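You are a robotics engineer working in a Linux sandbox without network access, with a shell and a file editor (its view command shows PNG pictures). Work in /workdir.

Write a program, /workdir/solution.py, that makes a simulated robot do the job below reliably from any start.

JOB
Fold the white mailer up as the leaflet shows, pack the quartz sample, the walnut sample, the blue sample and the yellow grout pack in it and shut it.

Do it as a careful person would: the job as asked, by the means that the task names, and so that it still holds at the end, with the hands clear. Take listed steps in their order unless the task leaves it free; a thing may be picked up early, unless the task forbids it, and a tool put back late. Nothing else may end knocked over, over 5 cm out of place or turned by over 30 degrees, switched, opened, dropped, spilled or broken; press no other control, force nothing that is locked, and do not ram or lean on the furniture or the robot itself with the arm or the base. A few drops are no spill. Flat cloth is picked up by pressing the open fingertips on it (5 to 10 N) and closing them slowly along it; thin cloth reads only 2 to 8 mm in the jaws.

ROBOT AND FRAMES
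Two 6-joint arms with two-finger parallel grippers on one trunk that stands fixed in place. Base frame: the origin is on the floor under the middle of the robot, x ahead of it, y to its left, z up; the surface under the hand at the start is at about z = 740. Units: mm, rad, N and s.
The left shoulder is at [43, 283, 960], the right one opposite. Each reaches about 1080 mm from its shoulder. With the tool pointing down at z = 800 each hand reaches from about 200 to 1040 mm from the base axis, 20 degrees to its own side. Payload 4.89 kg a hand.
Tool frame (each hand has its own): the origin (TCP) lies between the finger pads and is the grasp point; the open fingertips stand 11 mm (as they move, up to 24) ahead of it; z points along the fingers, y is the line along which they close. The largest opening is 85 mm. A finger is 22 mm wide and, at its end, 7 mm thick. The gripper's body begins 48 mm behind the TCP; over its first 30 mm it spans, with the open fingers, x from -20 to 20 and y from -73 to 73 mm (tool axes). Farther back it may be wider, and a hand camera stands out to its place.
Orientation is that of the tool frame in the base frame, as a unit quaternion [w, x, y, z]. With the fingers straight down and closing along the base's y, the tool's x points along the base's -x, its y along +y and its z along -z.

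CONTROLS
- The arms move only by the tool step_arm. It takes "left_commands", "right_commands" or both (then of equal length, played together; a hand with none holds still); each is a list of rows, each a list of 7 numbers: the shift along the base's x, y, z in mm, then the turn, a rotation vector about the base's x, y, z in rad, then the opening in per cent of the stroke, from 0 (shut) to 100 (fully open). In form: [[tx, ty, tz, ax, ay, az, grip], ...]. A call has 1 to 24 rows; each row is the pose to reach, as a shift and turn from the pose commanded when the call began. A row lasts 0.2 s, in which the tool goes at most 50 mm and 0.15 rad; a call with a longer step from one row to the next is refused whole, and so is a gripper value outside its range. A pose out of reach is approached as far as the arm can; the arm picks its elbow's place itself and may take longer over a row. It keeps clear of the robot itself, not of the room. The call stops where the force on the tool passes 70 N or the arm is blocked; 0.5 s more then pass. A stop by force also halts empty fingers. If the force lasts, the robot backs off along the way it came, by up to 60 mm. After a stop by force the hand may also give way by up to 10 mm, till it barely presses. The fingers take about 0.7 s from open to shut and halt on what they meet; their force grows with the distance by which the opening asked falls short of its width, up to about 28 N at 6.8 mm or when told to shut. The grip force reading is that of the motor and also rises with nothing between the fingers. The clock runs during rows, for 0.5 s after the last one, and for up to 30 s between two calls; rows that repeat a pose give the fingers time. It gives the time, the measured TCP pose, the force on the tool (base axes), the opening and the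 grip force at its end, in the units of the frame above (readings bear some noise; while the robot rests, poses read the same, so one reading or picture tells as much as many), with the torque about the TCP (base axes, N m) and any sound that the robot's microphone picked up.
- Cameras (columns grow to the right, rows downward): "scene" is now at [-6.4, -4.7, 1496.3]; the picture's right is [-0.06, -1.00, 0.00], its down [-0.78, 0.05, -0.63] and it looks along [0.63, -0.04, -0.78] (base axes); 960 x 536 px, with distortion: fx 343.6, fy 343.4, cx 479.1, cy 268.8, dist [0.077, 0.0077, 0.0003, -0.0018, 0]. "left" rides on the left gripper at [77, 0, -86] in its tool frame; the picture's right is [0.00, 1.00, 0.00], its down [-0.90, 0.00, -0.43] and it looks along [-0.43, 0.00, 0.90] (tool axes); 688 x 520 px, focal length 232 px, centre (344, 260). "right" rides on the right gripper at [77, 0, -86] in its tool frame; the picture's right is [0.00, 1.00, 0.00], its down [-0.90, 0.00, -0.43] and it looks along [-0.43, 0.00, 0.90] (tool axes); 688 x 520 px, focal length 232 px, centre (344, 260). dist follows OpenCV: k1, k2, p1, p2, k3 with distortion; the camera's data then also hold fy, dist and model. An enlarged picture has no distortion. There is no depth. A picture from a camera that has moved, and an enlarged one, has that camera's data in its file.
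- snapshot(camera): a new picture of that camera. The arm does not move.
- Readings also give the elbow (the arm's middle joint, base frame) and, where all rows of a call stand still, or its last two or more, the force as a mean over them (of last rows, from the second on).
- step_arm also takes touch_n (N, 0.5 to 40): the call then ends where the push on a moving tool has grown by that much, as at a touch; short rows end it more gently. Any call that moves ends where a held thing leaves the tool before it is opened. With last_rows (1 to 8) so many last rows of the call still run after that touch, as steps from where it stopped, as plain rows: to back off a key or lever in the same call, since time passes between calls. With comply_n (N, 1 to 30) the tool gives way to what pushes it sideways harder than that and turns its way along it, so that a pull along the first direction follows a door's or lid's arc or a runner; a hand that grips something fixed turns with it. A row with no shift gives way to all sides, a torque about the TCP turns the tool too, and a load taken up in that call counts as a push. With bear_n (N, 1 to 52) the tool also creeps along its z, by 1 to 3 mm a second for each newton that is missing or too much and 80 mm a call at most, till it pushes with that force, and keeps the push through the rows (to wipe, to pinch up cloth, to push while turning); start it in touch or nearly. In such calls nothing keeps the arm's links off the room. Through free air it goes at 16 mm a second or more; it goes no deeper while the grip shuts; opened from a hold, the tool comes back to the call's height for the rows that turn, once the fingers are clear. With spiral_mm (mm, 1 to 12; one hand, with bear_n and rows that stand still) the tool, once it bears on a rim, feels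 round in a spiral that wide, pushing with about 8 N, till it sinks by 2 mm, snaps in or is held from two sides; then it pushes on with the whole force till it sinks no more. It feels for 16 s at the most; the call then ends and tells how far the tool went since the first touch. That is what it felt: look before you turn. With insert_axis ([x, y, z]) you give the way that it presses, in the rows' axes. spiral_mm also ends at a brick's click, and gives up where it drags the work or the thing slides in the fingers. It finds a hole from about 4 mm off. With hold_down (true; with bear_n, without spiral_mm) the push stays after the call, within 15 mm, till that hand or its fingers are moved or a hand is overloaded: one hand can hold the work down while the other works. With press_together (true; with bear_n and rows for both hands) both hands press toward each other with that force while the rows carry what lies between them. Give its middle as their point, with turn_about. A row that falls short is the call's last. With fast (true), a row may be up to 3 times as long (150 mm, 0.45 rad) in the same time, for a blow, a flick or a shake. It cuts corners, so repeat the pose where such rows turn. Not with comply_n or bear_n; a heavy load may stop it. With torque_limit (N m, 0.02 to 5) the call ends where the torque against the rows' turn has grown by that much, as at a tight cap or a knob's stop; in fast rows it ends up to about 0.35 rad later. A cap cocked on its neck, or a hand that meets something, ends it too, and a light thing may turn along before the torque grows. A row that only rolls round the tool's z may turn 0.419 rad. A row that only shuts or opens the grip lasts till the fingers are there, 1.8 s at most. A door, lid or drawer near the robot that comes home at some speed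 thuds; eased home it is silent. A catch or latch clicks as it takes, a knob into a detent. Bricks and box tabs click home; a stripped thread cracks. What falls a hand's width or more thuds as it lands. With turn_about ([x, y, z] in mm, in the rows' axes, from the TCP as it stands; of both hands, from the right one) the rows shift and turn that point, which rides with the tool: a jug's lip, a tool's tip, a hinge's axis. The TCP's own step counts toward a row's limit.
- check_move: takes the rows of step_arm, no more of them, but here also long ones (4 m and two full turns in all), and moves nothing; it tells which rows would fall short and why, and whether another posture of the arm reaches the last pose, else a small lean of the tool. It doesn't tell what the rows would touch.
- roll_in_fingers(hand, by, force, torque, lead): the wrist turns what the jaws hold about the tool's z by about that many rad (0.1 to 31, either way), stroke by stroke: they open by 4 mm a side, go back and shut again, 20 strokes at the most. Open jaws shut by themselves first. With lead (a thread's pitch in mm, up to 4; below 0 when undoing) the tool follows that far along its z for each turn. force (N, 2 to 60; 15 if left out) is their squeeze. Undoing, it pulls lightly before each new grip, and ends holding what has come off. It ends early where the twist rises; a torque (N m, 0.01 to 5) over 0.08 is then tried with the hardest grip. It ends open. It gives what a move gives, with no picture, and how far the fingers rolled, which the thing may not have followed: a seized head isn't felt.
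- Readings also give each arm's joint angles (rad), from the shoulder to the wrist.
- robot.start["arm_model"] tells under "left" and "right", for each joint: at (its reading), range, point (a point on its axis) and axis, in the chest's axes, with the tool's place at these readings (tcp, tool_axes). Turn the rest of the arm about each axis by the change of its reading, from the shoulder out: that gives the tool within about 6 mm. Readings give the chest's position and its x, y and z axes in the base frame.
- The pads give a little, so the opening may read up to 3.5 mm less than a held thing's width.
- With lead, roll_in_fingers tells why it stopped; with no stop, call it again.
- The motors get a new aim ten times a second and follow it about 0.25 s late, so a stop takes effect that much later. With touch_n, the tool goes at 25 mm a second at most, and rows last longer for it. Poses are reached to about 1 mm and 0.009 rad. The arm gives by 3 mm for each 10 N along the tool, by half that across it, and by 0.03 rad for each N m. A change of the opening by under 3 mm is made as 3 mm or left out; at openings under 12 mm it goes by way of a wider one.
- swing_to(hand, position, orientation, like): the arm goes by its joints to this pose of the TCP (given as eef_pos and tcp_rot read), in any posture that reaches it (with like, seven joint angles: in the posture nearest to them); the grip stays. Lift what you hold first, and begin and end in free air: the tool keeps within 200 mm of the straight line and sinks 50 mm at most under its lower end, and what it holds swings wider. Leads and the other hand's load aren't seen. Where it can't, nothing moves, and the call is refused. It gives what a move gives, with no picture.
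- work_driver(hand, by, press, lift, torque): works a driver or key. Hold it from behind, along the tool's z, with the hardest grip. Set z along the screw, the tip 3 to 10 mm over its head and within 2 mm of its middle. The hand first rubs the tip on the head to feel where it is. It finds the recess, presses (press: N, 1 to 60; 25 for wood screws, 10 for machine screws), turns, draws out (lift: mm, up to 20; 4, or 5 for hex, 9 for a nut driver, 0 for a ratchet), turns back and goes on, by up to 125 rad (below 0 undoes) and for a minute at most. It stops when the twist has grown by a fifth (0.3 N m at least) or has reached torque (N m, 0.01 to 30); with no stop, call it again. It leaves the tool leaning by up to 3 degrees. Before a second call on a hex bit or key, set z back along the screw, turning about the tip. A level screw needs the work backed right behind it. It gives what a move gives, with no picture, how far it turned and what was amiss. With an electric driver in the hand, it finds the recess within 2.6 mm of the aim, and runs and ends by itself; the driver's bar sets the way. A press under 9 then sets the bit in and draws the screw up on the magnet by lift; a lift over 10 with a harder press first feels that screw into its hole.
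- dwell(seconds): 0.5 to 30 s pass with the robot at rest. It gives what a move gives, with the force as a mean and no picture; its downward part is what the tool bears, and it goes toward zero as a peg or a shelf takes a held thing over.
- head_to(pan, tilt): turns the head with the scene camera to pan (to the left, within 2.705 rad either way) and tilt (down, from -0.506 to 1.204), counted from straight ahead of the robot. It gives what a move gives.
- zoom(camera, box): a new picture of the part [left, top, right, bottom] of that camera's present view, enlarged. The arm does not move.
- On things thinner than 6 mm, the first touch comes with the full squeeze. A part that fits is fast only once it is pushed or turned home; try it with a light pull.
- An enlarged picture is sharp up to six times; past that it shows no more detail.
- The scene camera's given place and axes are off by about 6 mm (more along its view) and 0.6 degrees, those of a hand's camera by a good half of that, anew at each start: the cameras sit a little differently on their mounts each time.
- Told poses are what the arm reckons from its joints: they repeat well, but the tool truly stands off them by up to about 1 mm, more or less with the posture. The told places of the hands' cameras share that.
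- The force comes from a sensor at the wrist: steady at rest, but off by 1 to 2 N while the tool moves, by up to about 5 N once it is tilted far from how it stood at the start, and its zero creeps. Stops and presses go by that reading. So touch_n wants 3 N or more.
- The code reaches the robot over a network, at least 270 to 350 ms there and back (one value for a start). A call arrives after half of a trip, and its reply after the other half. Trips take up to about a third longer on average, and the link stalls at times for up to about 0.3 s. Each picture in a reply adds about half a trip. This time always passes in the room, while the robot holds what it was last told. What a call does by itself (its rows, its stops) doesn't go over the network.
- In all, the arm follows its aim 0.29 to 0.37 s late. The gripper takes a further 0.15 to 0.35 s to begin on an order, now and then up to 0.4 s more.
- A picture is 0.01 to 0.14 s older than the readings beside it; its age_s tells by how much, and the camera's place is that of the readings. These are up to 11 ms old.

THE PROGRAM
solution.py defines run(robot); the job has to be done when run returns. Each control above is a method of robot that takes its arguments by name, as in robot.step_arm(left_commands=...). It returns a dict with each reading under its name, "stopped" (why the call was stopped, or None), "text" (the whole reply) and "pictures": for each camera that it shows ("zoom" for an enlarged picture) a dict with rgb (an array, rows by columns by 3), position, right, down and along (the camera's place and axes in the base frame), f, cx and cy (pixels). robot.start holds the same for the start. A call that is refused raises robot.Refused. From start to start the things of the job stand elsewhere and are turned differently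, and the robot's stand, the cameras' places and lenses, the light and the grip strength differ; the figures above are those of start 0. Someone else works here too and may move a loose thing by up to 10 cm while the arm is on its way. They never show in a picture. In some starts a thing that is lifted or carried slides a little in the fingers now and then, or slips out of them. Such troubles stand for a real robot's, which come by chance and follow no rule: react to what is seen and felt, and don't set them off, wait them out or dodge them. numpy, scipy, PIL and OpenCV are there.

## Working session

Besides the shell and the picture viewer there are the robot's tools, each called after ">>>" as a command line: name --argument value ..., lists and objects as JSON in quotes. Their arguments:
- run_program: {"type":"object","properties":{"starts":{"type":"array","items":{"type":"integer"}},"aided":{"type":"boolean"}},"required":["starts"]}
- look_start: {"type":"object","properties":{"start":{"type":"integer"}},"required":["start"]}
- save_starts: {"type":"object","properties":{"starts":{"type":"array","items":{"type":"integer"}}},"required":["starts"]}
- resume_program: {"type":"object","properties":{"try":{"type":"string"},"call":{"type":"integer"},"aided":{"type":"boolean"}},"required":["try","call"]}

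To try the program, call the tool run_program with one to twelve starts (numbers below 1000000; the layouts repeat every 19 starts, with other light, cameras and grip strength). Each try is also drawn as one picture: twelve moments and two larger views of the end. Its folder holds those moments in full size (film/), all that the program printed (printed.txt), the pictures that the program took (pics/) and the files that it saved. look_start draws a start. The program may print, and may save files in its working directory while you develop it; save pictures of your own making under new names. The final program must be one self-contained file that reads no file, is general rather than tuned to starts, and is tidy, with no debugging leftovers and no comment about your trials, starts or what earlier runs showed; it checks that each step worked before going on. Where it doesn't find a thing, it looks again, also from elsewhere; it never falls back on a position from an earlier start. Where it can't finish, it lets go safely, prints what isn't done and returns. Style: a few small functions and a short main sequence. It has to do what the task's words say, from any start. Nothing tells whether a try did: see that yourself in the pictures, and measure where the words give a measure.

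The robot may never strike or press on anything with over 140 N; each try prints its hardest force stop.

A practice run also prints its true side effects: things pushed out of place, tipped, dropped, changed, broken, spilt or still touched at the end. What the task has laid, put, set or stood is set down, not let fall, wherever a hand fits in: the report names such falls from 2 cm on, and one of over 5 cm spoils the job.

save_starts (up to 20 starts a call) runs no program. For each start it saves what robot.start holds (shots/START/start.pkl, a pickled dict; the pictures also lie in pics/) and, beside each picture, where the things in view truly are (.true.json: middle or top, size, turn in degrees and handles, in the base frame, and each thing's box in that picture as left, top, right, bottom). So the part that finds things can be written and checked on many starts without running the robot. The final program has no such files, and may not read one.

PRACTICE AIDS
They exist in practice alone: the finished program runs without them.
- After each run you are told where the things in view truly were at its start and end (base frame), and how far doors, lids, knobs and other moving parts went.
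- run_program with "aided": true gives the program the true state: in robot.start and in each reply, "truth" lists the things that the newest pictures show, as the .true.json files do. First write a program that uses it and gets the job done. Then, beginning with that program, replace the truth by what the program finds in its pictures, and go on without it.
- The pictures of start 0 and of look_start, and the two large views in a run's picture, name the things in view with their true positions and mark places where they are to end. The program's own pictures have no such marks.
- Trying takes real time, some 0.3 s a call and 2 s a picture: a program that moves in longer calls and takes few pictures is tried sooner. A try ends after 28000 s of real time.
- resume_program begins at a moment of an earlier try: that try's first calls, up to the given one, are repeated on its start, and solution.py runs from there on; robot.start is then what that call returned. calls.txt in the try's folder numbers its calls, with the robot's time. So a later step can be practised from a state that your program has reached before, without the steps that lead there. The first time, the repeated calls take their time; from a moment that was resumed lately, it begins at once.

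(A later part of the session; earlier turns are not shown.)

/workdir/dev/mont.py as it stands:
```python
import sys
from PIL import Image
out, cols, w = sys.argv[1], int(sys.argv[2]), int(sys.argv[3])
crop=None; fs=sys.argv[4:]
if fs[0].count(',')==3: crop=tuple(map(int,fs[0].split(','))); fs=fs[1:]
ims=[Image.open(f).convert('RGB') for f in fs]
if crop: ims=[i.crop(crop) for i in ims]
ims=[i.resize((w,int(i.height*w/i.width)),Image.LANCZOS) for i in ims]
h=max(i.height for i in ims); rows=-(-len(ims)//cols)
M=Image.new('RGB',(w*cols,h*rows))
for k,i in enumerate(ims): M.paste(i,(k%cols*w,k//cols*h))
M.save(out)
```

```bash
cd /workdir; cat src/f_fold.py src/g_main.py
```

```text
# ---------------------------------------------------------------- folding
# A crease that was held at some angle springs back to about REST of it, so each is bent past its place.

REST = .585


def overbend(g, name, goal, first):
    """How far to bend a crease so that it rests at the goal: first, then more by what it fell short."""
    g.bent[name] = min(g.bent[name] + (goal - g.box[name]) / REST, first + 14) if g.box[name] > 45 and name in g.bent else first
    return g.bent[name]


def sweep(start, end, by=12):
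    return np.linspace(start, end, int(abs(end - start) / by) + 2)


def drag(g, x, v):
    """Slides the blank with two fingers, which stand at v, till it lies square before the robot at x."""
    (M, o), goal = stand(g.box), vec(x, 0, TABLE)
    shift, swing = 1.15 * M.T @ (goal - o), 1.15 * (g.edge['yaw'] - g.box['yaw'])

    def finger(s, f, z):
        T = turn(Z, f * swing)
        return T @ vec(s * 145, v, z) + f * shift, T @ UPRIGHT, 0
    g.go({s: [finger(s, 0, z) for z in (130, 12)] for s in SIDES})
    g.go({s: [finger(s, 0, -3)] for s in SIDES}, step=4)
    g.go({s: [finger(s, f, -3) for f in np.linspace(0, 1, 7)[1:]] for s in SIDES}, step=6)
    g.go({s: [finger(s, 1, z) for z in (12, 130)] for s in SIDES}, step=20)
    g.box.update(x=x, y=0, yaw=g.edge['yaw'])


def bring_to_edge(g, overhang, v):
    """Lays the blank so that the table's edge runs along v = overhang."""
    x = g.edge['x'] - overhang
    ensure(g, 'the blank could not be brought to the edge of the table',
           lambda: abs(g.box['x'] - x) < 6 and abs(g.box['y']) < 12 and abs(g.box['yaw'] - g.edge['yaw']) < 2.2,
           lambda: drag(g, x, v), tries=5)


def on_wall(e, u, a, R, r=55):
    """Shut fingers on the outer face of the front or back wall, r from its crease, as it stands at a."""
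    out, normal = vec(0, e * cos(a), sin(a)), vec(0, e * sin(a), -cos(a))
    return touching(vec(u, e * 66.5, 1.5) + r * out + 1.5 * normal, normal, R)


def fold_front(g, s=1):
    """Lifts the front wall from below, where it overhangs the table."""
    R, now = tool((0, sin(30), -cos(30)), s * U), g.box['wall', -1]
    most = overbend(g, ('wall', -1), 86, 155)

    def push(a):
        if a >= 60:
            return on_wall(-1, s * 70, a, R, 59 if a < 100 else 55)
        end = vec(s * 70, -66.5, 1.5) + 73 * vec(0, -cos(a), sin(a)) + 1.5 * vec(0, -sin(a), -cos(a))
        return end + 14 * R[:, 2] + 7 * vec(0, -cos(30), -sin(30)), R, 0
    press_down(g, -s, -s * 38, 30, UPRIGHT, 100, 8)
    start = max(now - 15, 0)
    g.move(s, way_to(s, shifted(push(start), -15 * V), 130))
    g.move(s, [push(a) for a in sweep(start, most)], step=6)
    g.dwell(4)
    g.move(s, [push(a) for a in sweep(most, 70, 20)] + [shifted(push(70), vec(0, -10, 60))], step=10)
    g.box.update({('wall', -1): 86, ('ear', -1, -1): -12, ('ear', 1, -1): -12})


def under_tuck(s, a):
    """Shut fingers under the side of the tuck flap, as the back wall and the lid stand at a."""
    R, normal = leaning(s, np.interp(a, (80, 130), (52, 25))), vec(0, sin(a), -cos(a))
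    side = vec(s * np.interp(a, (80, 130), (92, 82)), 66.5 + 216 * cos(a), 1.5 + 216 * sin(a))
    return touching(side + 20 * R[:, 2] + (1.5 + 20 * max(0, -normal @ R[:, 2])) * normal, normal, R)


def raise_lid(g, s=1):
    """Rocks the blank on the table's edge to get a finger under the lid, and swings that up."""
    R = leaning(s, 52)

    def rocked(held, a):
        T, pivot = turn(U, a), edge_v(g) * V
        return pivot + T @ (held[0] - pivot), T @ held[1], held[2]
    if g.box['wall', 1] < 12:
        g.move(s, [(vec(s * 240, 280, 100), R, 0), (vec(s * 125, 280, 60), R, 0), (vec(s * 125, 280, 12), R, 0)])
        clamp(g, -s, 10)
        held = g.here(-s)
        g.move(-s, [rocked(held, a) for a in (3, 6, 9, 12)])
        g.move(s, [(vec(s * 76, 280, 12), R, 0)], step=15)
        g.move(-s, [rocked(held, a) for a in (9, 6, 3, 0)])
        g.move(s, [under_tuck(s, a) for a in (10, 20, 30, 45, 60, 75, 60, 45, 30, 18)], step=15)
        park(g, [-s])
        start = 30
    else:
        start = max(g.box['wall', 1] - 10, 8)
        g.move(s, [shifted(under_tuck(s, start), vec(s * u, 0, z)) for u, z in ((180, 80), (60, 0), (0, 0))])
    hold_aside(g, -s)
    g.move(s, [under_tuck(s, a) for a in sweep(start, 138, 15)], step=15)
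    g.dwell(3)
    g.move(s, [under_tuck(s, a) for a in sweep(138, 60, 15)] + [shifted(under_tuck(s, 60), s * 200 * U)], step=20)
    g.box['wall', 1] = 72


def push_back_wall(g, s, most, seconds):
    """Pushes the back wall forward from behind, with fingers that lean clear of the lid."""
    def push(a):
        lean = np.interp(a, (90, 140), (48, 25))
        R = turn(V, s * np.interp(a, (90, 140), (35, 10))) @ tool((0, -sin(lean), -cos(lean)), s * U)
        return on_wall(1, s * 55, a, R)
    start = g.box['wall', 1] - 12
    way = [(vec(s * 270, 150, 110), *push(start)[1:]), shifted(push(start), vec(s * 120, 35, 10)), shifted(push(start), 15 * V)]
    g.move(s, way)
    g.move(s, [push(a) for a in sweep(start, most)], step=6)
    g.dwell(seconds)
    g.move(s, [push(a) for a in sweep(most, start, 20)], step=10)
    g.move(s, way[::-1])


def fold_back(g, s=1):
    hold_aside(g, -s)
    push_back_wall(g, s, overbend(g, ('wall', 1), 86, 155), 4)
    g.box.update({('wall', 1): 86, ('ear', -1, 1): -12, ('ear', 1, 1): -12})


def flap_push(s, crease, e, a, r, R, clear=0):
    """Shut fingers on a flap of the front or back, r from its upright crease, as it stands at a."""
    normal = s * U * sin(a) + e * V * cos(a)
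    return touching(crease + r * (s * U * cos(a) - e * V * sin(a)) + (1.5 + clear) * normal, normal, R)


def fold_ear(g, s, e):
    name = 'ear', s, e
    start, most = min(g.box[name] - 8, 60), overbend(g, name, 85, 148)

    def push(a, clear=0):
        R = leaning(s, 50 if e > 0 else np.interp(a, (20, 80, 130), (0, 30, 40)))
        z = 16 if e > 0 else np.interp(a, (60, 110), (42, 18))
        return flap_push(s, vec(s * 105, e * 67, z), e, a, 48, R, clear)
    clamp(g, -s)
    if e > 0:
        near = push(start, 14)
        g.move(s, [(vec(s * 280, near[0][1] + 20, 100), *near[1:]), shifted(near, s * 60 * U), near])
    else:
        g.move(s, way_to(s, push(start, 28 if start < 20 else 10)))
    g.move(s, [push(a) for a in sweep(start, most, 20)], step=8)
    g.dwell(4)
    g.move(s, [push(a) for a in sweep(most, 65, 20)], step=10)
    g.move(s, [shifted(push(65), vec(s * u, 0, z)) for u, z in ((50, 30), (130, 90))])
    g.box.update({name: 85, ('wall', e): min(g.box['wall', e], 81)})


def stand_walls(g, s=-1):
    """Folding the ears leaves the walls leaning outward; this pushes them upright again."""
    clamp(g, -s)
    g.move(s, way_to(s, on_wall(-1, s * 70, min(g.box['wall', -1] - 15, 60), UPRIGHT)))
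    g.move(s, [on_wall(-1, s * 70, a, UPRIGHT) for a in (75, 92, 92, 70)], step=6)
    park(g, [s])
    push_back_wall(g, s, 92, .5)
    g.box.update(dict.fromkeys(WALLS, 86))


def astride(s, inner, outer, z):
    """Fingers that point down with their faces at these distances from the middle, on the side s."""
    return vec(s * (inner + outer) / 2, 0, z), UPRIGHT, (outer - inner) / .85


def raise_side(g, s):
    """Lifts the side from below, at the corner that overhangs the table, and takes it between the fingers."""
    R, corner = tool((-s * sin(35), -sin(12), -cos(35)), -V), np.clip(edge_v(g, s * 260) - 28, -52, -40)

    def push(a):
        out, normal = vec(s * cos(a), 0, sin(a)), vec(s * sin(a), 0, -cos(a))
        end = vec(s * 108.3, np.interp(a, (25, 75), (corner, 0)), 1.5) + 152 * out + 1.5 * normal
        if a < 35:
            return end + 16 * R[:, 2] + 8 * vec(s * cos(35), 0, -sin(35)), R, 0
        return touching(end - 22 * out, normal, R)
    g.move(s, way_to(s, shifted(push(0), s * 20 * U)))
    g.move(s, [push(a) for a in (0, 5, 10, 20, 33, 45, 60, 75, 88)], step=9)
    g.move(s, [astride(s, 121, 121 + w, 133) for w in (0, 15, 30, 45, 60, 72, 72)])


def roll_side(g, s):
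    """Turns the inner wall over the ears with one finger, while the other keeps the outer wall up."""
    def roll(a, outer=None):
        inner = 105 - 58 * sin(a) + 1.5 * cos(a) + 7 * (a < 90)
        return astride(s, inner, outer or inner + 72, 76 + 58 * cos(a) + 1.5 * sin(a))
    g.move(s, [roll(a) for a in range(0, 91, 15)] + [roll(105, 117), roll(120, 112), roll(130, 111)], step=6)
    g.move(s, [astride(s, 64, 111, 26), astride(s, 70, 111, 16)], step=5)


def lock_side(g, s):
    """Squeezes the double wall till its tabs click into their slots, then presses it down square."""
    for _ in range(4):
        g.move(s, [astride(s, u, 110.5, 16) for u in (75, 80, 85, 90, 95, 100, 100)] + [astride(s, 104.5, 104.5, 16)] * 3)
        locked = 'click' in str(g.reply.get('heard')) and g.width(s) < 12
        g.move(s, [astride(s, 72, 116, 16)] * 3)
        if locked:
            break
    g.move(s, [astride(s, 72, 116, 95)] + [astride(s, 103, 103, 95)] * 3 + [astride(s, 103, 103, 82)], step=20)
    g.move(s, [astride(s, 103, 103, 68)], step=4)
    g.dwell(4)
    g.move(s, [astride(s, 103, 103, 110)], step=10)
    return locked


def fold_side(g, s):
    clamp(g, -s)
    raise_side(g, s)
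    roll_side(g, s)
    if not lock_side(g, s):
        raise Failed(f'the {HAND[s]} wall did not lock')
    g.box.update({(part, s): 90 for part in ('outer', 'top', 'inner')})
    g.box.update({('ear', s, e): 90 for e in SIDES})
    look(g, WALLS)


def slide_box(g, x, s=1):
    clamp(g, s, 0)
    M, o = stand(g.box)
    g.move(s, [shifted(g.here(s), 1.04 * M.T @ (vec(x, 0, TABLE) - o))], step=8)
    g.box.update(x=x, y=0)


def on_tuck(u, lid, tuck, d):
    """The point of the tuck flap that is d from its crease, the way out along it, and its outer normal."""
    out, normal = vec(0, -sin(lid + tuck), cos(lid + tuck)), vec(0, cos(lid + tuck), sin(lid + tuck))
    return vec(u, 66.5, 74.5) + 128.4 * vec(0, -sin(lid), cos(lid)) + d * out, out, normal


def round_tuck(s, tuck, grip):
    point, out, _ = on_tuck(s * 25, 0, tuck, 30)
    return point, tool(-out, s * U), grip


def take_tuck(g, s):
    tuck = g.box['tuck']
    g.move(s, [backed(round_tuck(s, tuck, 70), by) for by in (68, 0)], step=30)
    g.move(s, [round_tuck(s, tuck, grip) for grip in (50, 30, 15, 0, 0, 0)])


def leave_tuck(g, s, tuck):
    free = round_tuck(s, tuck, 35)
    g.move(s, [free] * 3 + [backed(free, 70), gate(s, z=300)], step=30)


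def fold_wing(g, s):
    """Bends a wing of the lid forward, while the other hand holds the lid by its tuck flap."""
    name, R = ('wing', s), leaning(s, 55)
    start, most = max(g.box[name] - 10, 0), overbend(g, name, 92, 158)

    def push(a, clear=0):
        return flap_push(s, vec(s * 97.3, 66.5, 150), 1, a, 45, R, clear)
    take_tuck(g, -s)
    near = push(start, 15)
    g.move(s, [(vec(s * 270, near[0][1], 170), R, 0), (vec(s * 220, near[0][1], 150), R, 0), near])
    g.move(s, [push(a) for a in sweep(start, most, 20)], step=8)
    g.dwell(4)
    g.move(s, [push(a) for a in sweep(most, 65, 20)] + [shifted(push(65), vec(s * 50, -20, 0))], step=12)
    g.move(s, [gate(s, z=150)])
    leave_tuck(g, -s, g.box['tuck'])
    g.box[name] = 92


def stop_behind(g, s):
    """Sets a finger behind the box, so that it cannot slide away. Gives the way there."""
    R = tool((-s * .55, -.6, -.58), s * U)
    stop = touching(vec(s * 20, 68.5, 45), V, R)
    way = [(vec(s * 270, 110, 120), R, 0), shifted(stop, vec(s * 100, 25, 0)), shifted(stop, 15 * V), stop]
    g.move(s, way)
    return way


def bend_tuck(g, s=1):
    take_tuck(g, s)
    g.move(s, [round_tuck(s, a, 0) for a in sweep(g.box['tuck'], 72)], step=25)
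    g.dwell(3)
    g.move(s, [round_tuck(s, a, 0) for a in sweep(72, 42)], step=25)
    leave_tuck(g, s, 42)
    g.box['tuck'] = 42


def over_corner(s, lid, tuck, d, clear=0):
    """Open fingers astride the tuck's crease: one on the tuck flap, d from it, one closing in on the lid."""
    lean = np.interp(lid + tuck, (90, 176), (-8, 24))
    across = vec(0, cos(lean), sin(lean))
    (point, _, normal), (crease, _, top) = on_tuck(0, lid, tuck, d), on_tuck(0, lid, 0, 0)
    point = point + (1.5 + clear + 7 * max(0, normal @ across)) * normal
    width = min((1.5 + (crease - point) @ top) / (across @ top) + 1.5 * max(0, 45 - lid) + 2 * clear, 80)
    return point + width / 2 * across, tool((0, sin(lean), -cos(lean)), s * U), width / .85


def on_lid(s, lid, d, lean):
    """Open fingers of which the back one lies on the lid, d from the tuck's crease."""
    point, _, top = on_tuck(0, lid, 0, -d)
    return point + 1.5 * top - 34 * vec(0, cos(lean), sin(lean)), tool((0, sin(lean), -cos(lean)), s * U), 80


def shut_lid(g, s=1):
    """Curls the tuck flap and swings the lid down with it, so that it enters behind the front wall."""
    if g.box['lid'] > 80:
        g.box.update(lid=40, tuck=62)
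        look(g, ['lid'])
    lid, tuck = g.box['lid'], g.box['tuck']
    way = stop_behind(g, -s)
    near = over_corner(s, lid, tuck, 52, 15)
    g.move(s, [gate(s, *near[1:], z=300), (vec(*near[0][:2], 300), *near[1:]), near])
    curl = (6, 58, 53), (14, 75, 53), (22, 90, 52), (32, 103, 50), (42, 111, 48), (51, 112, 46), (60, 112, 44), (70, 108, 38)
    g.move(s, [over_corner(s, max(a, lid), t, d) for a, t, d in ((lid, tuck, 52), *curl) if t >= tuck], step=8)
    g.move(s, [on_lid(s, *c) for c in ((73, 40, 16), (80, 38, 8), (86, 34, 3), (93, 30, 0))], step=5)
    g.dwell(4)
    g.move(s, [shifted(g.here(s), z * Z) for z in (20, 110)], step=10)
    g.move(-s, way[::-1])
    g.box.update(lid=90, tuck=90)


# ---------------------------------------------------------------- the job

def fold_to(g, what, names, least, step):
    """Folds until the first of the named panels rests at the least angle or more."""
    ensure(g, f'the {what} does not stay folded', lambda: g.box[names[0]] > least, step, names)


def form_box(g):
    front, back = ([('wall', e), ('ear', -1, e), ('ear', 1, e)] for e in SIDES)
    make_room(g)
    bring_to_edge(g, -108, 0)
    fold_to(g, 'front wall', front, 82, lambda: fold_front(g))
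    bring_to_edge(g, -10, 22)
    make_room(g)
    fold_to(g, 'back wall', back, 60, lambda: raise_lid(g))
    fold_to(g, 'back wall', back, 82, lambda: fold_back(g))
    for s in (1, -1):
        for e in (1, -1):
            fold_to(g, f'{HAND[s]} ear', [('ear', s, e), *WALLS], 76, lambda: fold_ear(g, s, e))
    ensure(g, 'the walls do not stay upright', lambda: min(map(g.box.get, WALLS)) > 83, lambda: stand_walls(g), WALLS)
    for s in SIDES:
        fold_side(g, s)
    x = max(560, g.edge['x'] + 80)
    ensure(g, 'the box could not be slid onto the table', lambda: abs(g.box['x'] - x) < 15, lambda: slide_box(g, x))


def fill_box(g):
    for u, lower, upper in ((-32, QUARTZ, WALNUT), (32, BLUE, YELLOW)):
        pack(g, lower, u, 3)
        pack(g, upper, u, 3 + lower.size[2])


def shut_box(g):
    for s in SIDES:
        fold_to(g, f'{HAND[s]} wing', [('wing', s)], 86, lambda: fold_wing(g, s))
    fold_to(g, 'tuck flap', ['tuck'], 30, lambda: bend_tuck(g))
    ensure(g, 'the lid does not stay shut', lambda: g.box['lid'] > 80 and lid_is_down(g.seen, g.box), lambda: shut_lid(g))


def run(robot):
    g = Rig(robot)
    try:
        find_blank(g)
        form_box(g)
        fill_box(g)
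        shut_box(g)
    except (Failed, Blocked) as why:
        print(f'Not done: {why}.')
        back_out(g)
        park(g)
```

```bash
cd /workdir; cat dev/log.py dev/quiet.py; ls runs | tail -20; grep -n -i "click" runs/039_start*/log.txt | cut -c1-260 | head -80
```

```text
# ---- dev logging (not part of the final program)
import time as _t, pickle as _p, builtins as _b
QUIET = False
def print(*a, **k):
    with open('log.txt', 'a') as f: _b.print(*a, **k, file=f)
    if not QUIET or any(w in str(a[0]) for w in ('Not done', 'blocked', 'real', 'SHORT', 'FORCE')): _b.print(*a, **k)
class _Tap:
    def __init__(s, robot): s.r = robot; s.start = robot.start; s.n = 0; s.truth = {}; s.last = {}; s.t = 0
    def __getattr__(s, k):
        if k == 'Refused': return s.r.Refused
        def call(**kw):
            r = getattr(s.r, k)(**kw); s.n += 1; s.t = r.get('t', s.t)
            if r.get('truth'): s.last = {t['name'].replace('white mailer ', ''): t for t in r['truth']}; s.truth.update(s.last)
            if r.get('stopped') and 'as was asked' not in r['stopped']: print(f'  [{s.n}] STOP', r['stopped'][8:110])
            if r.get('heard'): print(f'  [{s.n}] heard', r['heard'])
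            return r
        return call
def _name(k):
    if isinstance(k, str): return {'tuck': 'tuck flap'}.get(k, k)
    if k[0] == 'wall': return ('front', 'back')[k[1] > 0] + ' wall'
    return HAND[k[1]] + ' ' + (('front', 'back')[k[2] > 0] + ' ear' if k[0] == 'ear' else {'outer': 'outer wall', 'top': 'wall top', 'inner': 'inner wall', 'wing': 'lid wing'}[k[0]])
def _short(k): return k if isinstance(k, str) else {'wall': 'FB'[k[1] > 0]}.get(k[0]) or 'LR'[k[1] > 0] + (k[0] if len(k) == 2 else 'fb'[k[2] > 0] + 'e')
_q = []
_fit, _look, _go, _run = fit, look, Rig.go, run
def fit(*a, **k):
    q = _fit(*a, **k); _q.append(round(float(q), 2)); return q
def _state(g, scans=()):
    T = g.robot.last; m = T.get('white mailer'); b = g.box
    o = f"({b['x']:.1f},{b['y']:.1f},{b['yaw']:.1f})" + (f" err({b['x']-m['centre'][0]:.0f},{b['y']-m['centre'][1]:.0f})" + (f" tilt {m['tilt']}" if m['tilt'] else '') if m else '')
    for k in SAMPLES:
        if k.name in T and m and abs(T[k.name]['centre'][1] - m['centre'][1]) < 110 and not scans: o += f" {k.name[0]}{np.round(stand(b)[0].T @ (vec(*T[k.name]['centre']) - stand(b)[1])).astype(int).tolist()}"
    for k in PANELS:
        t = T.get(_name(k), {}).get('now')
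        if k in scans or t is not None and abs(t - b[k]) > 6: o += f" {_short(k)}={b[k]:.0f}" + (f"/{t:.0f}" if t is not None else '')
    return o
def look(g, scans=()):
    _q.clear(); before = dict(g.box)
    try: _look(g, scans)
    finally: print(f'[{g.robot.n}] {g.robot.t:.0f}s', _state(g, scans), _q)
    _p.dump((dict(g.box), g.mounts, g.edge and dict(g.edge), g.bent, before, scans), open(f'state{g.robot.n}.pkl', 'wb'))
def _go2(g, paths, step=40, **k):
    r = _go(g, paths, step, **k)
    for s in paths:
        d = g.measured(s, 0)[0] - g.aim[s][0]; f = np.linalg.norm(g.reply[HAND[s] + '_ft_force'])
        if np.linalg.norm(d) > 4 + f / 2.5: print(f'  [{g.robot.n}] SHORT', HAND[s], np.round(d).tolist(), 'at', np.round(g.here(s)[0]).tolist())
        elif f > 30: print(f'  [{g.robot.n}] FORCE', HAND[s], round(f), 'at', np.round(g.here(s)[0]).tolist())
    return r
Rig.go = _go2
_sd = set_down
def set_down(g, sample, s, path, floor):
    w = g.width(s); _m = g.move
    def m(s, path, step=40, **k):
        r = _m(s, path, step, **k)
        if 'touch_n' in k: print(f'  [{g.robot.n}] down w {w:.1f}>{g.width(s):.1f} touch {r} z {g.here(s)[0][2] - floor:.1f}')
        return r
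    g.move = m
    try: _sd(g, sample, s, path, floor)
    except Blocked as e: print(f'  [{g.robot.n}] blocked:', str(e)[:70], np.round(g.here(s)[0]), g.width(s)); raise
    finally: del g.move
def _wrap(n):
    f = globals()[n]
    def w(g, *a, **k):
        print('>', n, *[getattr(x, 'name', None) or round(x) for x in a if not isinstance(x, (dict, list))], end=' ' if n in ('drag', 'fold_ear', 'fold_wing') else '\n')
        try: return f(g, *a, **k)
        except Blocked as e: print('  blocked:', str(e)[:60]); raise
    globals()[n] = w
for _n in 'drag fold_front raise_lid fold_back fold_ear stand_walls fold_side slide_box pick fold_wing bend_tuck shut_lid make_room'.split(): _wrap(_n)
def peek(g, tag, *names):
    g.zoom([stand(g.box)[1] + 80 * Z], 250); T = g.robot.last; m = T.get('white mailer')
    print(f'  [{g.robot.n}] {tag}', m and (m['centre'][:2], m['yaw']), *[f"{_short(k)}={T[_name(k)]['now']:.0f}" for k in PANELS if _name(k) in T and (k in names or not names)],
          *[f"{HAND[s][0]}F{np.round(stand(g.box)[0].T @ g.reply[HAND[s] + '_ft_force']).astype(int).tolist()}" for s in SIDES])
def run(robot):
    t0 = _t.time(); _run(_Tap(robot)); print('real', round(_t.time() - t0))

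QUIET = True
035_start18
035_start3
035_start7
036_start18
037_start18
037_start2
037_start4
038_start2
039_start0
039_start1
039_start10
039_start11
039_start12
039_start14
039_start3
039_start5
039_start6
039_start7
039_start8
039_start9
runs/039_start0/log.txt:25:  [167] heard click, click
runs/039_start1/log.txt:27:  [186] heard click, click
runs/039_start10/log.txt:22:  [166] heard click, click
runs/039_start11/log.txt:27:  [178] heard click, click
runs/039_start12/log.txt:22:  [164] heard click, click
runs/039_start12/log.txt:25:  [184] heard click, click
runs/039_start14/log.txt:26:  [183] heard click, click
runs/039_start3/log.txt:25:  [183] heard click, click
runs/039_start5/log.txt:23:  [161] heard click, click
runs/039_start5/log.txt:26:  [180] heard click, click
runs/039_start9/log.txt:23:  [163] heard click, click
runs/039_start9/log.txt:27:  [184] heard click, click
```

```bash
cd /workdir; cat dev/t13.py dev/ds.py dev/vt.py dev/t9.py dev/dry.py
```

```text
exec(open('/workdir/dev/ds.py').read())
run='039_start9'; box,m,edge=pickle.load(open(f'runs/{run}/state199.pkl','rb'))[:3]; box=defaultdict(float,box)
hand=f'runs/{run}/pics/248_left.png'; z=[f for f in pics(run,'zoom') if f.split('/')[-1]<'248'][-1]
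v=load(z,m); plan=Plan(v,defaultdict(float,edge),box); sc,st=plan.guess(QUARTZ); print(sc,dict(st)); print(fit([v],QUARTZ,st,{'x':15,'y':15,'yaw':10},(12,9,6,4,3)),dict(st))
a=draw(v,QUARTZ,st,3); c=(v.project(stand(st)[1])*3).astype(int); a=a[c[1]-200:c[1]+200,max(c[0]-250,0):c[0]+250]
h=load(hand,m); b0=draw(h,QUARTZ,st,2); print(fit([h],QUARTZ,st,{'x':10,'y':10,'yaw':6},(9,6,4,3,2)),dict(st)); b=draw(h,QUARTZ,st,2)
Image.fromarray(np.hstack([a,b0[300:700,440:940],b[300:700,440:940]])).save('/tmp/a.png')
import pickle, os; exec(open('/workdir/dev/vt.py').read())
def looks(run):
    """(call, picture file, state after, state before, scans, mounts) for the first zoom of each look"""
    calls=[l.split() for l in open(f'/workdir/runs/{run}/calls.txt')]; calls=[c for c in calls if c[0].isdigit()]
    zs=[int(c[0]) for c in calls if c[3]=='zoom']; P=pics(run,'zoom'); zs=zs[-len(P):]; out=[]
    for f in sorted(glob.glob(f'/workdir/runs/{run}/state*.pkl'),key=lambda f:int(f.split('state')[1][:-4])):
        n=int(f.split('state')[1][:-4]); box,mounts,edge,bent,before,scans=pickle.load(open(f,'rb')); kinds={int(c[0]):c[3] for c in calls}
        k=n
        while kinds.get(k) in('zoom','head_to','snapshot') and kinds.get(k-1) in('zoom','head_to','snapshot'): k-=1
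        out.append((n,P[zs.index(k)],box,before,scans,mounts))
    return out
import json, glob, sys, time, numpy as np, cv2
from PIL import Image
exec(''.join(open(f'/workdir/src/{n}.py').read() for n in ('a_head','b_shapes','c_vision')))
def new_mounts(): return {(c,k):0. for c in ('scene','left','right') for k in range(6)}
def load(f, mounts):
    p=json.load(open(f.replace('.png','.json'))); p['rgb']=np.array(Image.open(f).convert('RGB'))
    cam='scene' if p['position'][2]>1400 else ('left' if 'left' in f else 'right')
    v=View(p,cam,mounts); v.rgb=p['rgb']; return v
def draw(v, shape, state, k=1.5):
    im=cv2.resize(v.rgb,None,fx=k,fy=k,interpolation=cv2.INTER_CUBIC)
    rows=placed(shape,state,shape.edges(state,v.pose()[1])); at,n,sc=outline_in(v,rows)
    m=match(v,v.log@shape.tint,rows,2)
    for p,q,w in zip(at,m[0],m[3]):
        ok=w>.3 and np.linalg.norm(p-q)<1.2*sc.mean()
        cv2.circle(im,tuple(((p+.5)*k*16-8).astype(int).tolist()),24,(0,200,0) if ok else (255,0,0),-1,cv2.LINE_AA,4)
    return im
def pics(run,kind): return sorted(glob.glob(f'/workdir/runs/{run}/pics/*{kind}.png'))
def truth(s): return {t['name']:t for c in ('scene','left','right') for t in json.load(open(f'/workdir/shots/{s}/pics/000_{c}.true.json'))['things']}
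import re; exec(open('/workdir/dev/ds.py').read()); exec(open('/workdir/src/d_rig.py').read())
from multiprocessing import Pool
sh=lambda k: k if isinstance(k, str) else {'wall': 'FB'[k[1] > 0]}.get(k[0]) or 'LR'[k[1] > 0] + (k[0][0] if len(k) == 2 else 'fb'[k[2] > 0])
def errs(run):
    f=f'/workdir/runs/{run}/log.txt'; f=f if os.path.exists(f) else f'/workdir/runs/{run}/printed.txt'
    return {int(m[1]):vec(float(m[2])-float(m[4]),float(m[3])-float(m[5])) for m in re.finditer(r'\[(\d+)\] \d+s \((.*?),(.*?),.*?\) err\((.*?),(.*?)\)',open(f).read())}
def one(a):
    run,(n,f,after,before,scans,m)=a; v=load(f,m); box=defaultdict(float,before)
    if run<'039':
        for k in list(box):
            if k[0]=='wing' and box[k]>50: box[k]=92
            if k[0] in('outer','top','inner') and box[k]>50 or k[0]=='ear' and box['outer',k[1]]>50: box[k]=90
            if k[:1]==('ear',) and k[2]>0 and box[k]>95: box[k]=84
        scans=[k for k in scans if k[0]!='outer' and k!='lid']
    class G: zoom=lambda *a:v
    q,box,_=measure(G,box,scans); e=vec(box['x'],box['y'])-errs(run).get(n,np.nan)
    cv2.imwrite(f'/tmp/o_{run}_{n}.png',draw(v,MAILER,box,1.3)[...,::-1])
    return run,f"{n} q{q:.2f} e({e[0]:.0f},{e[1]:.0f}) "+' '.join(f"{sh(k)}{box[k]:.0f}" for k in scans)+(f" down={lid_is_down(v,box)}" if box['lid']>60 else '')
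if __name__=='__main__':
    runs=sys.argv[1:]; D=[(r,l) for r in runs for l in looks(r) if l[4]]
    with Pool(2) as p: R=p.map(one,D)
    for r in runs: print(r,' | '.join(x for k,x in R if k==r))
import sys, pickle, json, inspect, glob, numpy as np
exec(''.join(open(f).read() for f in sorted(glob.glob('/workdir/src/[a-g]_*.py'))))
EDGE={0:440,1:390,2:540,3:440,4:440,5:440,6:390,7:390,8:390,9:390,10:490,11:440,12:490,13:440,14:540,15:490,16:540,17:440,18:390}
class Fake:
    def __init__(s,n):
        s.start=st=pickle.load(open(f'/workdir/shots/{n}/start.pkl','rb')); s.A=st['arm_model']; s.q={h:np.array(s.A[h]['at']) for h in s.A}; s.t=0; s.calls=0; s.worst={}
        s.cmd={h:s.fk(h,s.q[h])[:2] for h in s.A}; s.w={h:85. for h in s.A}; s.start=s.reply(); s.heldw=None
    def fk(s,h,q):
        A=s.A[h]; R,o=np.eye(3),np.array([0,0,960.]); P=[];X=[]
        for k in range(7):
            p,a=np.array(A['point'][k]),np.array(A['axis'][k],float); P.append(R@p+o); X.append(R@a)
            T=cv2.Rodrigues(a*(q[k]-A['at'][k]))[0]; R,o=R@T,o+R@(p-T@p)
        return R@np.array(A['tcp'])+o, R@Rotation.from_matrix(np.array(A['tool_axes']).T).as_matrix(), np.array(P), np.array(X)
    def ik(s,h,p,R):
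        q=s.q[h]; lim=np.array(s.A[h]['range'])
        for _ in range(25):
            c,M,P,X=s.fk(h,q); e=np.r_[p-c,300*rotvec(R@M.T)]
            if np.linalg.norm(e)<.3: break
            J=np.c_[np.cross(X,c-P),300*X].T; q=np.clip(q+np.clip(J.T@np.linalg.solve(J@J.T+300*np.eye(6),e),-.2,.2),lim[:,0],lim[:,1])
        s.q[h]=q; return np.linalg.norm(e)
    def note(s,kind,val):
        fn=[f.function for f in inspect.stack(0) if f.function not in('note','step_arm','go','move','<lambda>')][:2]; k=(kind,*fn)
        s.worst[k]=max(s.worst.get(k,(-1e9,)),val)
    def pts(s,h):
        c,M,P,X=s.fk(h,s.q[h]); ch=[P[3],P[4],P[5],P[6],c-M[:,2]*70]
        return np.concatenate([np.linspace(a,b,6) for a,b in zip(ch,ch[1:])]),P
    def step_arm(s,**kw):
        new=dict(s.cmd); s.calls+=1; rows={h:np.array(kw[h+'_commands']) for h in s.A if h+'_commands' in kw}
        for r in rows.values():
            d=np.diff(np.vstack([np.zeros(7),r]),axis=0); assert len(r)<=24 and np.linalg.norm(d[:,:3],axis=1).max()<=50 and 0<=r[:,6].min() and r[:,6].max()<=100
        for i in range(len(r)):
            for h,r in rows.items():
                new[h]=(s.cmd[h][0]+r[i,:3],cv2.Rodrigues(r[i,3:6])[0]@s.cmd[h][1]); s.w[h]=r[i,6]*.85
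                q0=s.q[h]; e=s.ik(h,*new[h])
                if e>2: s.note('short '+h,(round(e),np.round(new[h][0]).tolist(),np.round(s.q[h],1).tolist()))
                if abs(s.q[h]-q0).max()>.45: s.note('jump '+h,(round(abs(s.q[h]-q0).max(),2),np.round(new[h][0]).tolist()))
                P=s.pts(h)[1]
                if P[4:,2].min()<830: s.note('low '+h,(round(830-P[4:,2].min()),np.round(P[4:]).tolist()))
            a,b=s.pts('left')[0],s.pts('right')[0]; d=np.linalg.norm(a[:,None]-b,axis=2).min()
            if d<135: s.note('near',(round(135-d),))
        s.cmd=new; s.t+=.2*len(r)+.9; return s.reply()
    def reply(s):
        r={'stopped':None,'heard':'click'}
        for h in s.A:
            x,y,z,w=Rotation.from_matrix(s.cmd[h][1]).as_quat(); r|={h+'_eef_pos':s.cmd[h][0],h+'_tcp_rot':[w,x,y,z],h+'_width':s.w[h]+(7 if 36<s.w[h]<42.2 else 0)}
        return r
    def dwell(s,seconds): s.t+=seconds+.4; return s.reply()
for n in map(int,sys.argv[1:]):
    T={t['name']:t for c in ('scene','left','right') for t in json.load(open(f'/workdir/shots/{n}/pics/000_{c}.true.json'))['things']}
    D=lambda t:defaultdict(float,x=t['centre'][0],y=t['centre'][1],yaw=t['yaw']); S={k:D(T[k.name]) for k in SAMPLES}
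    class V_: pass
    def search(v,sh,st,*a): st.update(D(T['white mailer'])); return 1
    fit=lambda *a:1; find_edge=lambda *a:defaultdict(float,x=EDGE[n],yaw=-90)
    Rig.survey=Rig.zoom=Rig.hand_view=Rig.turn_head=lambda *a:None
    def look(g,scans=()):
        park(g)
        for e in SIDES:
            if ('ear',1,e) in scans and ('wall',-e) in scans: g.box['wall',e]=81
    lid_is_down=lambda *a:True
    def find_samples(g,w=SAMPLES): park(g); return S,None
    def free_spot(g,plan,k,st,least): S[k]=defaultdict(float,x=max(st['x'],EDGE[n]+100),y=np.sign(st['y'])*(least+35),yaw=0); S[k],out=st,S[k]; pend.append((k,out)); return out
    pend=[]; _sd=globals().get('_sd') or set_down
    def set_down(g,*a):
        _sd(g,*a)
        if pend: k,o=pend.pop(); S[k]=o
    r=Fake(n); run(r); print('start',n,'edge',EDGE[n],'time',round(r.t),'calls',r.calls)
    for k,v in r.worst.items(): print('   ',k,v)
```

```bash
cd /workdir; for s in 0 3 5 12; do echo "== $s"; sed -n '18,40p' runs/039_start$s/log.txt | cut -c1-200; done; sed -n '155,175p' runs/039_start0/calls.txt | cut -c1-200
```

```text
== 0
> fold_ear -1 1 [130] 411s (459.3,-0.1,-86.8) err(2,-2) F=79 B=80 Lbe=86 [0.7, 0.72]
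> fold_ear -1 -1 [141] 450s (460.7,0.1,-86.9) err(3,-2) F=81 B=80 Lfe=85 [0.59, 0.73]
> stand_walls
[154] 495s (460.7,0.4,-86.9) err(3,-2) F=85 B=86 [0.62, 0.7]
> fold_side -1
  [162] STOP in row 3 (left hand): the held thing left the tool; the commanded pose is now the measured one
  [164] STOP in row 5 (left hand): the held thing left the tool; the commanded pose is now the measured one
  [167] heard click, click
Not done: the left wall did not lock.
real 1732
== 3
> fold_ear 1 1 [118] 343s (450.8,-0.3,-90.0) err(-0,1) F=83 B=82 Rbe=85 [0.67, 0.76]
> fold_ear 1 -1 [129] 381s (451.3,-0.4,-89.8) err(-1,1) F=80 B=82 Rfe=87 [0.67, 0.7]
> fold_ear -1 1 [140] 419s (451.6,-0.1,-89.7) err(-0,1) F=80 B=82 Lbe=83 [0.66, 0.71]
> fold_ear -1 -1 [151] 457s (451.3,-0.1,-89.8) err(-1,1) F=81 B=82 Lfe=84 [0.72, 0.73]
> stand_walls
[164] 502s (451.3,0.0,-89.7) err(-1,0) F=84 B=85 [0.51, 0.74]
> fold_side -1
  [183] heard click, click
Not done: the left wall did not lock.
real 1587
== 5
> fold_ear -1 -1 [133] 426s (458.3,-0.4,-87.3) err(2,1) F=82 B=80 Lfe=84 [0.64, 0.76]
> stand_walls
[146] 471s (458.5,-0.0,-87.5) err(3,-0) F=85 B=85 [0.6, 0.72]
> fold_side -1
  [155] STOP in row 5 (left hand): the held thing left the tool; the commanded pose is now the measured one
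  [161] heard click, click
[169] 543s (460.8,-3.5,-87.8) err(4,1) F=86 B=89 [0.44, 0.7]
> fold_side 1
  [180] heard click, click
Not done: the right wall did not lock.
real 1845
== 12
> fold_ear -1 -1 [135] 416s (505.9,-0.7,-88.3) err(1,-1) F=81 B=80 Lfe=82 [0.72, 0.79]
> stand_walls
[148] 459s (506.6,-0.4,-88.4) err(2,-0) F=85 B=85 [0.59, 0.72]
> fold_side -1
  [164] heard click, click
[172] 528s (507.5,-3.5,-88.4) err(1,-0) F=87 B=88 [0.48, 0.77]
> fold_side 1
  [184] heard click, click
[192] 589s (508.0,-2.5,-88.2) err(1,-0) F=89 B=90 [0.64, 0.74]
> slide_box 570
[198] 608s (572.5,-1.2,-88.2) err(4,-1) [0.47, 0.8]
> pick quartz sample
  [206] down w 50.0>50.0 touch True z 4.1
[209] 634s (572.5,-1.3,-88.1) err(3,-1) q[-31, 10, 13] [0.82, 0.79]
> pick walnut sample
  [218] down w 50.0>50.0 touch True z 3.8
[221] 662s (572.7,-1.2,-88.1) err(4,-1) q[-31, 9, 13] w[-32, 8, 32] [0.79, 0.76]
> pick blue sample
  [229] down w 50.0>50.0 touch True z 3.5
[232] 688s (572.4,1.4,-88.1) err(3,-2) q[-33, 9, 13] w[-34, 9, 32] b[32, 4, 12] [0.79, 0.76]
> pick yellow grout pack
  [240] down w 44.0>44.0 touch True z 5.0
[243] 713s (572.4,1.6,-88.1) err(3,-1) q[-33, 9, 13] w[-34, 9, 32] b[32, 4, 12] y[32, 6, 30] [0.77, 0.74]
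155 502.1 s step_arm
156 504.2 s step_arm
157 507.8 s step_arm
158 513.6 s step_arm
159 516.3 s step_arm
160 519.6 s step_arm
161 525.5 s step_arm
162 527.7 s step_arm
163 529.0 s step_arm
164 531.5 s step_arm
165 533.4 s step_arm
166 536.6 s step_arm
167 538.2 s step_arm
168 541.9 s step_arm
169 543.5 s step_arm
170 547.2 s step_arm
171 548.8 s step_arm
172 552.5 s step_arm
173 554.1 s step_arm
174 557.5 s step_arm
175 559.3 s step_arm
```

```bash
cd /workdir; for s in 1 6 7 8 9; do echo "== $s"; cat runs/039_start$s/log.txt | cut -c1-170; done
```

```text
== 1
> make_room
> pick quartz sample
  [23] down w 50.0>50.0 touch True z 14.6
> pick blue sample
  [33] down w 50.0>50.0 touch True z 3.4
> pick walnut sample
  [43] down w 50.0>50.0 touch True z 3.9
> pick yellow grout pack
  [53] down w 44.0>44.0 touch True z 3.7
> drag 500 0 [63] 140s (509.7,-1.5,-86.4) err(2,0) [0.91, 0.9]
> drag 500 0 [69] 155s (503.5,-0.3,-88.6) err(1,1) [0.89, 0.89]
> fold_front
[79] 197s (506.4,-0.8,-87.7) err(2,1) F=85 Lfe=-12 Rfe=-13 [0.75, 0.81]
> drag 402 22 [85] 216s (405.9,-0.9,-89.2) err(3,0) [0.75, 0.74]
> make_room
> raise_lid
[106] 290s (407.3,-0.4,-88.5) err(3,1) B=71 Lbe=-2 Rbe=0 [0.54, 0.7]
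> fold_back
[117] 334s (405.9,-0.5,-89.0) err(4,1) B=85 Lbe=-8 Rbe=-9 [0.5, 0.71]
> fold_ear 1 1 [128] 374s (406.0,-0.6,-89.0) err(4,0) F=84 B=82 Rbe=87 [0.62, 0.71]
> fold_ear 1 -1 [139] 413s (415.4,0.7,-83.8) err(3,1) F=78 B=81 Rfe=95 [0.45, 0.69]
> fold_ear -1 1 [150] 451s (415.5,1.0,-83.8) err(4,1) F=78 B=81 Lbe=86 [0.69, 0.72]
> fold_ear -1 -1 [161] 491s (415.7,1.0,-83.8) err(4,1) F=82 B=81 Lfe=83 [0.58, 0.72]
> stand_walls
[174] 535s (416.6,1.4,-84.2) err(4,0) F=85 B=86 [0.72, 0.73]
> fold_side -1
  [186] heard click, click
[194] 600s (417.9,2.5,-84.3) err(5,2) F=86 B=89 [0.44, 0.71]
> fold_side 1
  [197] STOP in row 14 (right hand): the force on the tool passed its limit at 70 N (the readings are from after th
  blocked: stopped in row 14 (right hand): the force on the tool passed
Not done: stopped in row 14 (right hand): the force on the tool passed its limit at 70 N (the readings are from after the stop); the commanded pose is now the measured on
real 1678
== 6
> make_room
> pick yellow grout pack
  [23] down w 43.9>43.9 touch True z 4.8
> pick quartz sample
  blocked: it is no longer there
> pick walnut sample
  [38] down w 50.0>50.0 touch True z 4.0
> pick quartz sample
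  [47] STOP in row 12 (left hand): the held thing left the tool; the commanded pose is now the measured one
  [47] blocked: stopped in row 12 (left hand): the held thing left the tool; the comma [-459.  154.   24.] 39.6
> pick quartz sample
  [57] down w 50.0>50.0 touch True z 4.0
> drag 498 0 [67] 150s (498.4,-4.0,-88.9) err(-1,-1) [0.89, 0.89]
> fold_front
[77] 191s (500.0,-4.3,-88.4) err(-0,-1) F=85 Lfe=-13 Rfe=-14 [0.76, 0.82]
> drag 400 22 [83] 209s (402.7,-0.8,-89.6) err(1,-2) [0.74, 0.75]
> make_room
> raise_lid
[104] 281s (403.3,-0.9,-89.6) err(1,-2) B=71 Lbe=-2 Rbe=0 [0.5, 0.7]
> fold_back
[115] 325s (401.9,-0.9,-89.9) err(2,-2) B=85 Lbe=-10 Rbe=-9 [0.54, 0.65]
> fold_ear 1 1 [126] 363s (401.5,-1.4,-90.0) err(1,-1) F=44 B=81 Rbe=85 [0.66, 0.67]
> fold_ear 1 -1 [137] 400s (402.7,-1.3,-89.5) err(1,-1) F=43 B=81 Rfe=-8 [0.64, 0.72]
> fold_ear 1 -1 [148] 438s (403.0,-1.7,-89.5) err(1,-2) F=43 B=81 Rfe=-9 [0.64, 0.72]
> fold_ear 1 -1 [159] 477s (403.2,-2.1,-89.6) err(1,-1) F=42 B=81 Rfe=-12 [0.66, 0.71]
Not done: the right ear does not stay folded.
real 1286
== 7
> make_room
> pick blue sample
  [23] down w 49.9>49.9 touch True z 4.3
> pick yellow grout pack
  [33] down w 44.0>44.0 touch True z 4.8
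> pick walnut sample
  [43] down w 49.9>49.9 touch True z 4.2
> pick quartz sample
  [53] down w 49.9>49.9 touch True z 4.0
> drag 498 0 [63] 145s (507.3,1.9,-93.7) err(-1,1) [0.98, 0.96]
> drag 498 0 [69] 160s (501.8,0.7,-91.4) err(-0,1) [0.94, 0.96]
> fold_front
[79] 201s (504.5,0.1,-90.7) err(-1,1) F=84 Lfe=-11 Rfe=-11 [0.74, 0.84]
> drag 400 22 [85] 220s (402.8,0.3,-90.2) err(1,0) [0.77, 0.78]
> make_room
> raise_lid
[106] 292s (403.9,0.4,-89.9) err(1,0) B=71 Lbe=0 Rbe=0 [0.62, 0.75]
> fold_back
  [108] FORCE left 30 at [-232.0, 25.0, -8.0]
[117] 336s (402.1,0.7,-90.3) err(1,1) B=86 Lbe=-10 Rbe=-10 [0.65, 0.72]
> fold_ear 1 1 [128] 374s (402.0,0.1,-90.3) err(1,1) F=46 B=82 Rbe=86 [0.69, 0.74]
> fold_ear 1 -1 [139] 412s (402.2,-0.1,-90.3) err(0,1) F=46 B=81 Rfe=0 [0.75, 0.84]
> fold_ear 1 -1 [150] 450s (402.4,-0.3,-90.3) err(0,1) F=46 B=81 Rfe=0 [0.77, 0.79]
> fold_ear 1 -1 [161] 489s (402.5,-0.5,-90.4) err(1,0) F=45 B=81 Rfe=0 [0.76, 0.83]
Not done: the right ear does not stay folded.
real 1479
== 8
> make_room
> pick blue sample
  [23] down w 49.9>49.9 touch True z 4.2
> pick yellow grout pack
  blocked: it is no longer there
> pick yellow grout pack
  [38] down w 43.5>43.5 touch True z 2.5
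> pick walnut sample
  [48] down w 49.9>49.9 touch True z 3.8
> drag 498 0 [58] 127s (510.5,-4.2,-84.9) err(-1,1) [0.94, 0.93]
> drag 498 0 [64] 142s (501.8,-0.9,-88.8) err(-0,1) [0.93, 0.93]
> fold_front
[74] 183s (504.3,-1.1,-88.1) err(0,1) F=85 Lfe=-12 Rfe=-12 [0.73, 0.82]
> drag 400 22 [80] 202s (403.0,0.1,-89.8) err(1,1) [0.78, 0.78]
> make_room
> raise_lid
[101] 276s (403.3,-0.3,-89.4) err(1,1) B=71 Lbe=-2 Rbe=0 [0.54, 0.75]
> fold_back
  [103] FORCE left 31 at [-232.0, 25.0, -8.0]
[111] 320s (401.8,-0.1,-89.8) err(2,1) B=85 Lbe=-8 Rbe=-8 [0.52, 0.68]
> fold_ear 1 1 [122] 357s (401.2,-0.5,-90.0) err(1,0) F=45 B=82 Rbe=86 [0.67, 0.75]
> fold_ear 1 -1 [133] 396s (402.8,-0.7,-89.4) err(2,0) F=44 B=81 Rfe=91 [0.63, 0.73]
> fold_ear -1 1 [144] 434s (402.8,-0.4,-89.3) err(1,1) F=45 B=81 Lbe=85 [0.73, 0.74]
> fold_ear -1 -1 [155] 472s (403.2,-0.1,-89.3) err(1,1) F=44 B=81 Lfe=-2 [0.73, 0.78]
> fold_ear -1 -1 [166] 512s (403.6,0.0,-89.3) err(1,1) F=44 B=80 Lfe=-1 [0.66, 0.79]
> fold_ear -1 -1 [177] 551s (403.7,-0.1,-89.2) err(1,1) F=44 B=80 Lfe=-4 [0.72, 0.8]
Not done: the left ear does not stay folded.
real 1463
== 9
> make_room
> pick quartz sample
  [23] down w 50.0>50.0 touch True z 4.0
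> pick walnut sample
  [33] down w 50.0>50.0 touch True z 2.0
> drag 498 0 [42] 92s (502.4,-1.4,-90.3) err(-1,-1) [0.93, 0.94]
> fold_front
[52] 134s (505.2,-1.8,-89.5) err(-1,-2) F=85 Lfe=-11 Rfe=-13 [0.7, 0.82]
> drag 400 22 [58] 153s (402.9,-0.2,-90.2) err(1,-2) [0.75, 0.76]
> make_room
> raise_lid
  [66] STOP in row 7 (left hand): the held thing left the tool; the commanded pose is now the measured one
[80] 229s (402.5,-0.2,-89.6) err(2,-1) B=71 Lbe=0 Rbe=0 [0.53, 0.74]
> fold_back
[90] 270s (400.8,0.0,-90.2) err(1,-2) B=85 Lbe=-10 Rbe=-10 [0.51, 0.72]
> fold_ear 1 1 [101] 309s (400.8,-0.0,-90.3) err(1,-2) F=45 B=81 Rbe=84 [0.68, 0.78]
> fold_ear 1 -1 [112] 349s (408.1,0.4,-85.6) err(1,-2) F=78 B=81 Rfe=94 [0.62, 0.74]
> fold_ear -1 1 [123] 387s (408.1,0.5,-85.6) err(1,-1) F=78 B=81 Lbe=85 [0.72, 0.73]
> fold_ear -1 -1 [134] 427s (408.5,0.7,-85.7) err(1,-1) F=81 B=81 Lfe=85 [0.6, 0.74]
> stand_walls
[147] 472s (408.7,1.0,-85.6) err(1,-2) F=85 B=86 [0.7, 0.73]
> fold_side -1
  [163] heard click, click
[171] 548s (410.9,-1.7,-85.8) err(2,-2) F=87 B=89 [0.43, 0.72]
> fold_side 1
  [182] STOP in row 3 (left hand): the held thing left the tool; the commanded pose is now the measured one
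  [184] heard click, click
[192] 614s (414.3,0.4,-84.9) err(3,-2) F=87 B=90 [0.42, 0.69]
> slide_box 560
  [195] STOP in row 7 (right hand): the held thing left the tool; the commanded pose is now the measured one
[199] 638s (562.5,4.5,-82.0) err(1,-1) [0.62, 0.82]
> pick quartz sample
  [207] down w 50.0>50.0 touch True z 4.5
[210] 664s (562.7,4.6,-82.1) err(2,-1) q[-31, -10, 13] [0.82, 0.82]
> pick walnut sample
  [218] down w 50.0>50.0 touch True z 4.6
[221] 690s (562.6,4.6,-82.0) err(2,-1) q[-31, -9, 13] w[-32, 8, 32] [0.78, 0.78]
> pick blue sample
  [230] down w 50.0>50.0 touch True z 4.8
[233] 720s (562.6,5.2,-82.0) err(2,-2) q[-35, -10, 13] w[-35, 7, 32] b[32, 5, 12] [0.78, 0.8]
> pick yellow grout pack
  [242] down w 44.0>44.0 touch True z 4.7
[245] 748s (562.4,5.2,-82.1) err(1,-2) q[-34, -10, 13] w[-35, 8, 32] b[32, 5, 12] y[32, 7, 30] [0.77, 0.78]
> fold_wing -1 [255] 784s (559.5,3.8,-81.7) err(2,-2) Lwing=94/93 [0.6, 0.71]
> fold_wing 1 [265] 822s (558.4,4.5,-82.1) err(2,-2) Rwing=92/92 [0.67, 0.67]
> bend_tuck
[273] 849s (577.1,7.1,-82.3) err(1,-2) tuck=42 [0.66, 0.64]
> shut_lid
[284] 892s (569.9,6.6,-82.1) err(1,-1) q[-34, -14, 13] w[-35, 4, 32] b[32, 3, 12] y[32, 5, 30] [0.71, 0.79]
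> shut_lid
[285] 892s (570.0,6.7,-82.1) err(1,-1) lid=51 [0.54, 0.69]
[296] 933s (564.9,6.5,-80.9) err(1,-0) q[-33, -14, 13] w[-35, 4, 32] b[32, 3, 12] y[32, 5, 30] [0.88, 0.8]
> shut_lid
[297] 933s (564.9,6.6,-80.9) err(1,-0) lid=51 [0.63, 0.67]
[308] 973s (558.9,6.2,-79.7) err(1,-1) q[-34, -14, 13] w[-35, 3, 32] b[33, 3, 12] y[32, 4, 30] [0.8, 0.8]
Not done: the lid does not stay shut.
real 2494
```

```bash
cd /workdir
for r in runs/039_start* runs/037_start*; do echo $r $(ls $r/pics | grep -E "left|right" | grep png | tail -n +7 | tr '\n' ' '); done; python3 dev/mont.py /tmp/a.png 3 1500 runs/039_start9/pics/248_left.png $(ls runs/039_start1/pics/*{left,right}.png | sort | tail -n 4) $(ls runs/039_start6/pics/*{left,right}.png | sort | tail -n 4)
```

```text
runs/039_start0 023_left.png 036_left.png
runs/039_start1 022_left.png 035_right.png 049_left.png 062_right.png
runs/039_start10 023_left.png 037_left.png
runs/039_start11 022_right.png 035_left.png 046_left.png
runs/039_start12 023_right.png 036_right.png 246_left.png 258_left.png 271_right.png 282_right.png
runs/039_start14 022_right.png 035_left.png 049_right.png
runs/039_start3 022_left.png 035_right.png 049_right.png
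runs/039_start5 023_right.png 036_right.png
runs/039_start6 023_right.png 036_left.png 043_left.png 058_left.png 070_left.png
runs/039_start7 023_right.png 036_right.png 050_left.png 064_left.png
runs/039_start8 023_right.png 036_right.png 043_right.png 056_left.png
runs/039_start9 023_left.png 036_left.png 248_left.png 260_left.png 272_right.png 284_right.png
runs/037_start18 023_right.png 036_right.png 049_left.png 254_left.png 266_left.png 279_right.png 291_right.png
runs/037_start2 023_left.png 036_left.png 236_left.png 248_left.png 261_right.png 274_right.png
runs/037_start4 023_left.png 036_right.png 049_right.png 254_left.png 267_left.png 280_right.png 291_right.png
```

View /tmp/a.png

```text
read_image /tmp/a.png failed: ret.returncode=1, ret.stderr=b'convert: the picture is 4500x3399 pixels; each side may be at most 4096\n'
```

```bash
cd /workdir; python3 dev/mont.py /tmp/a.png 3 500 runs/039_start9/pics/248_left.png $(ls runs/039_start1/pics/*{left,right}.png | sort | tail -n 4) $(ls runs/039_start6/pics/*{left,right}.png | sort | tail -n 4)
```

```text
(no output)
```

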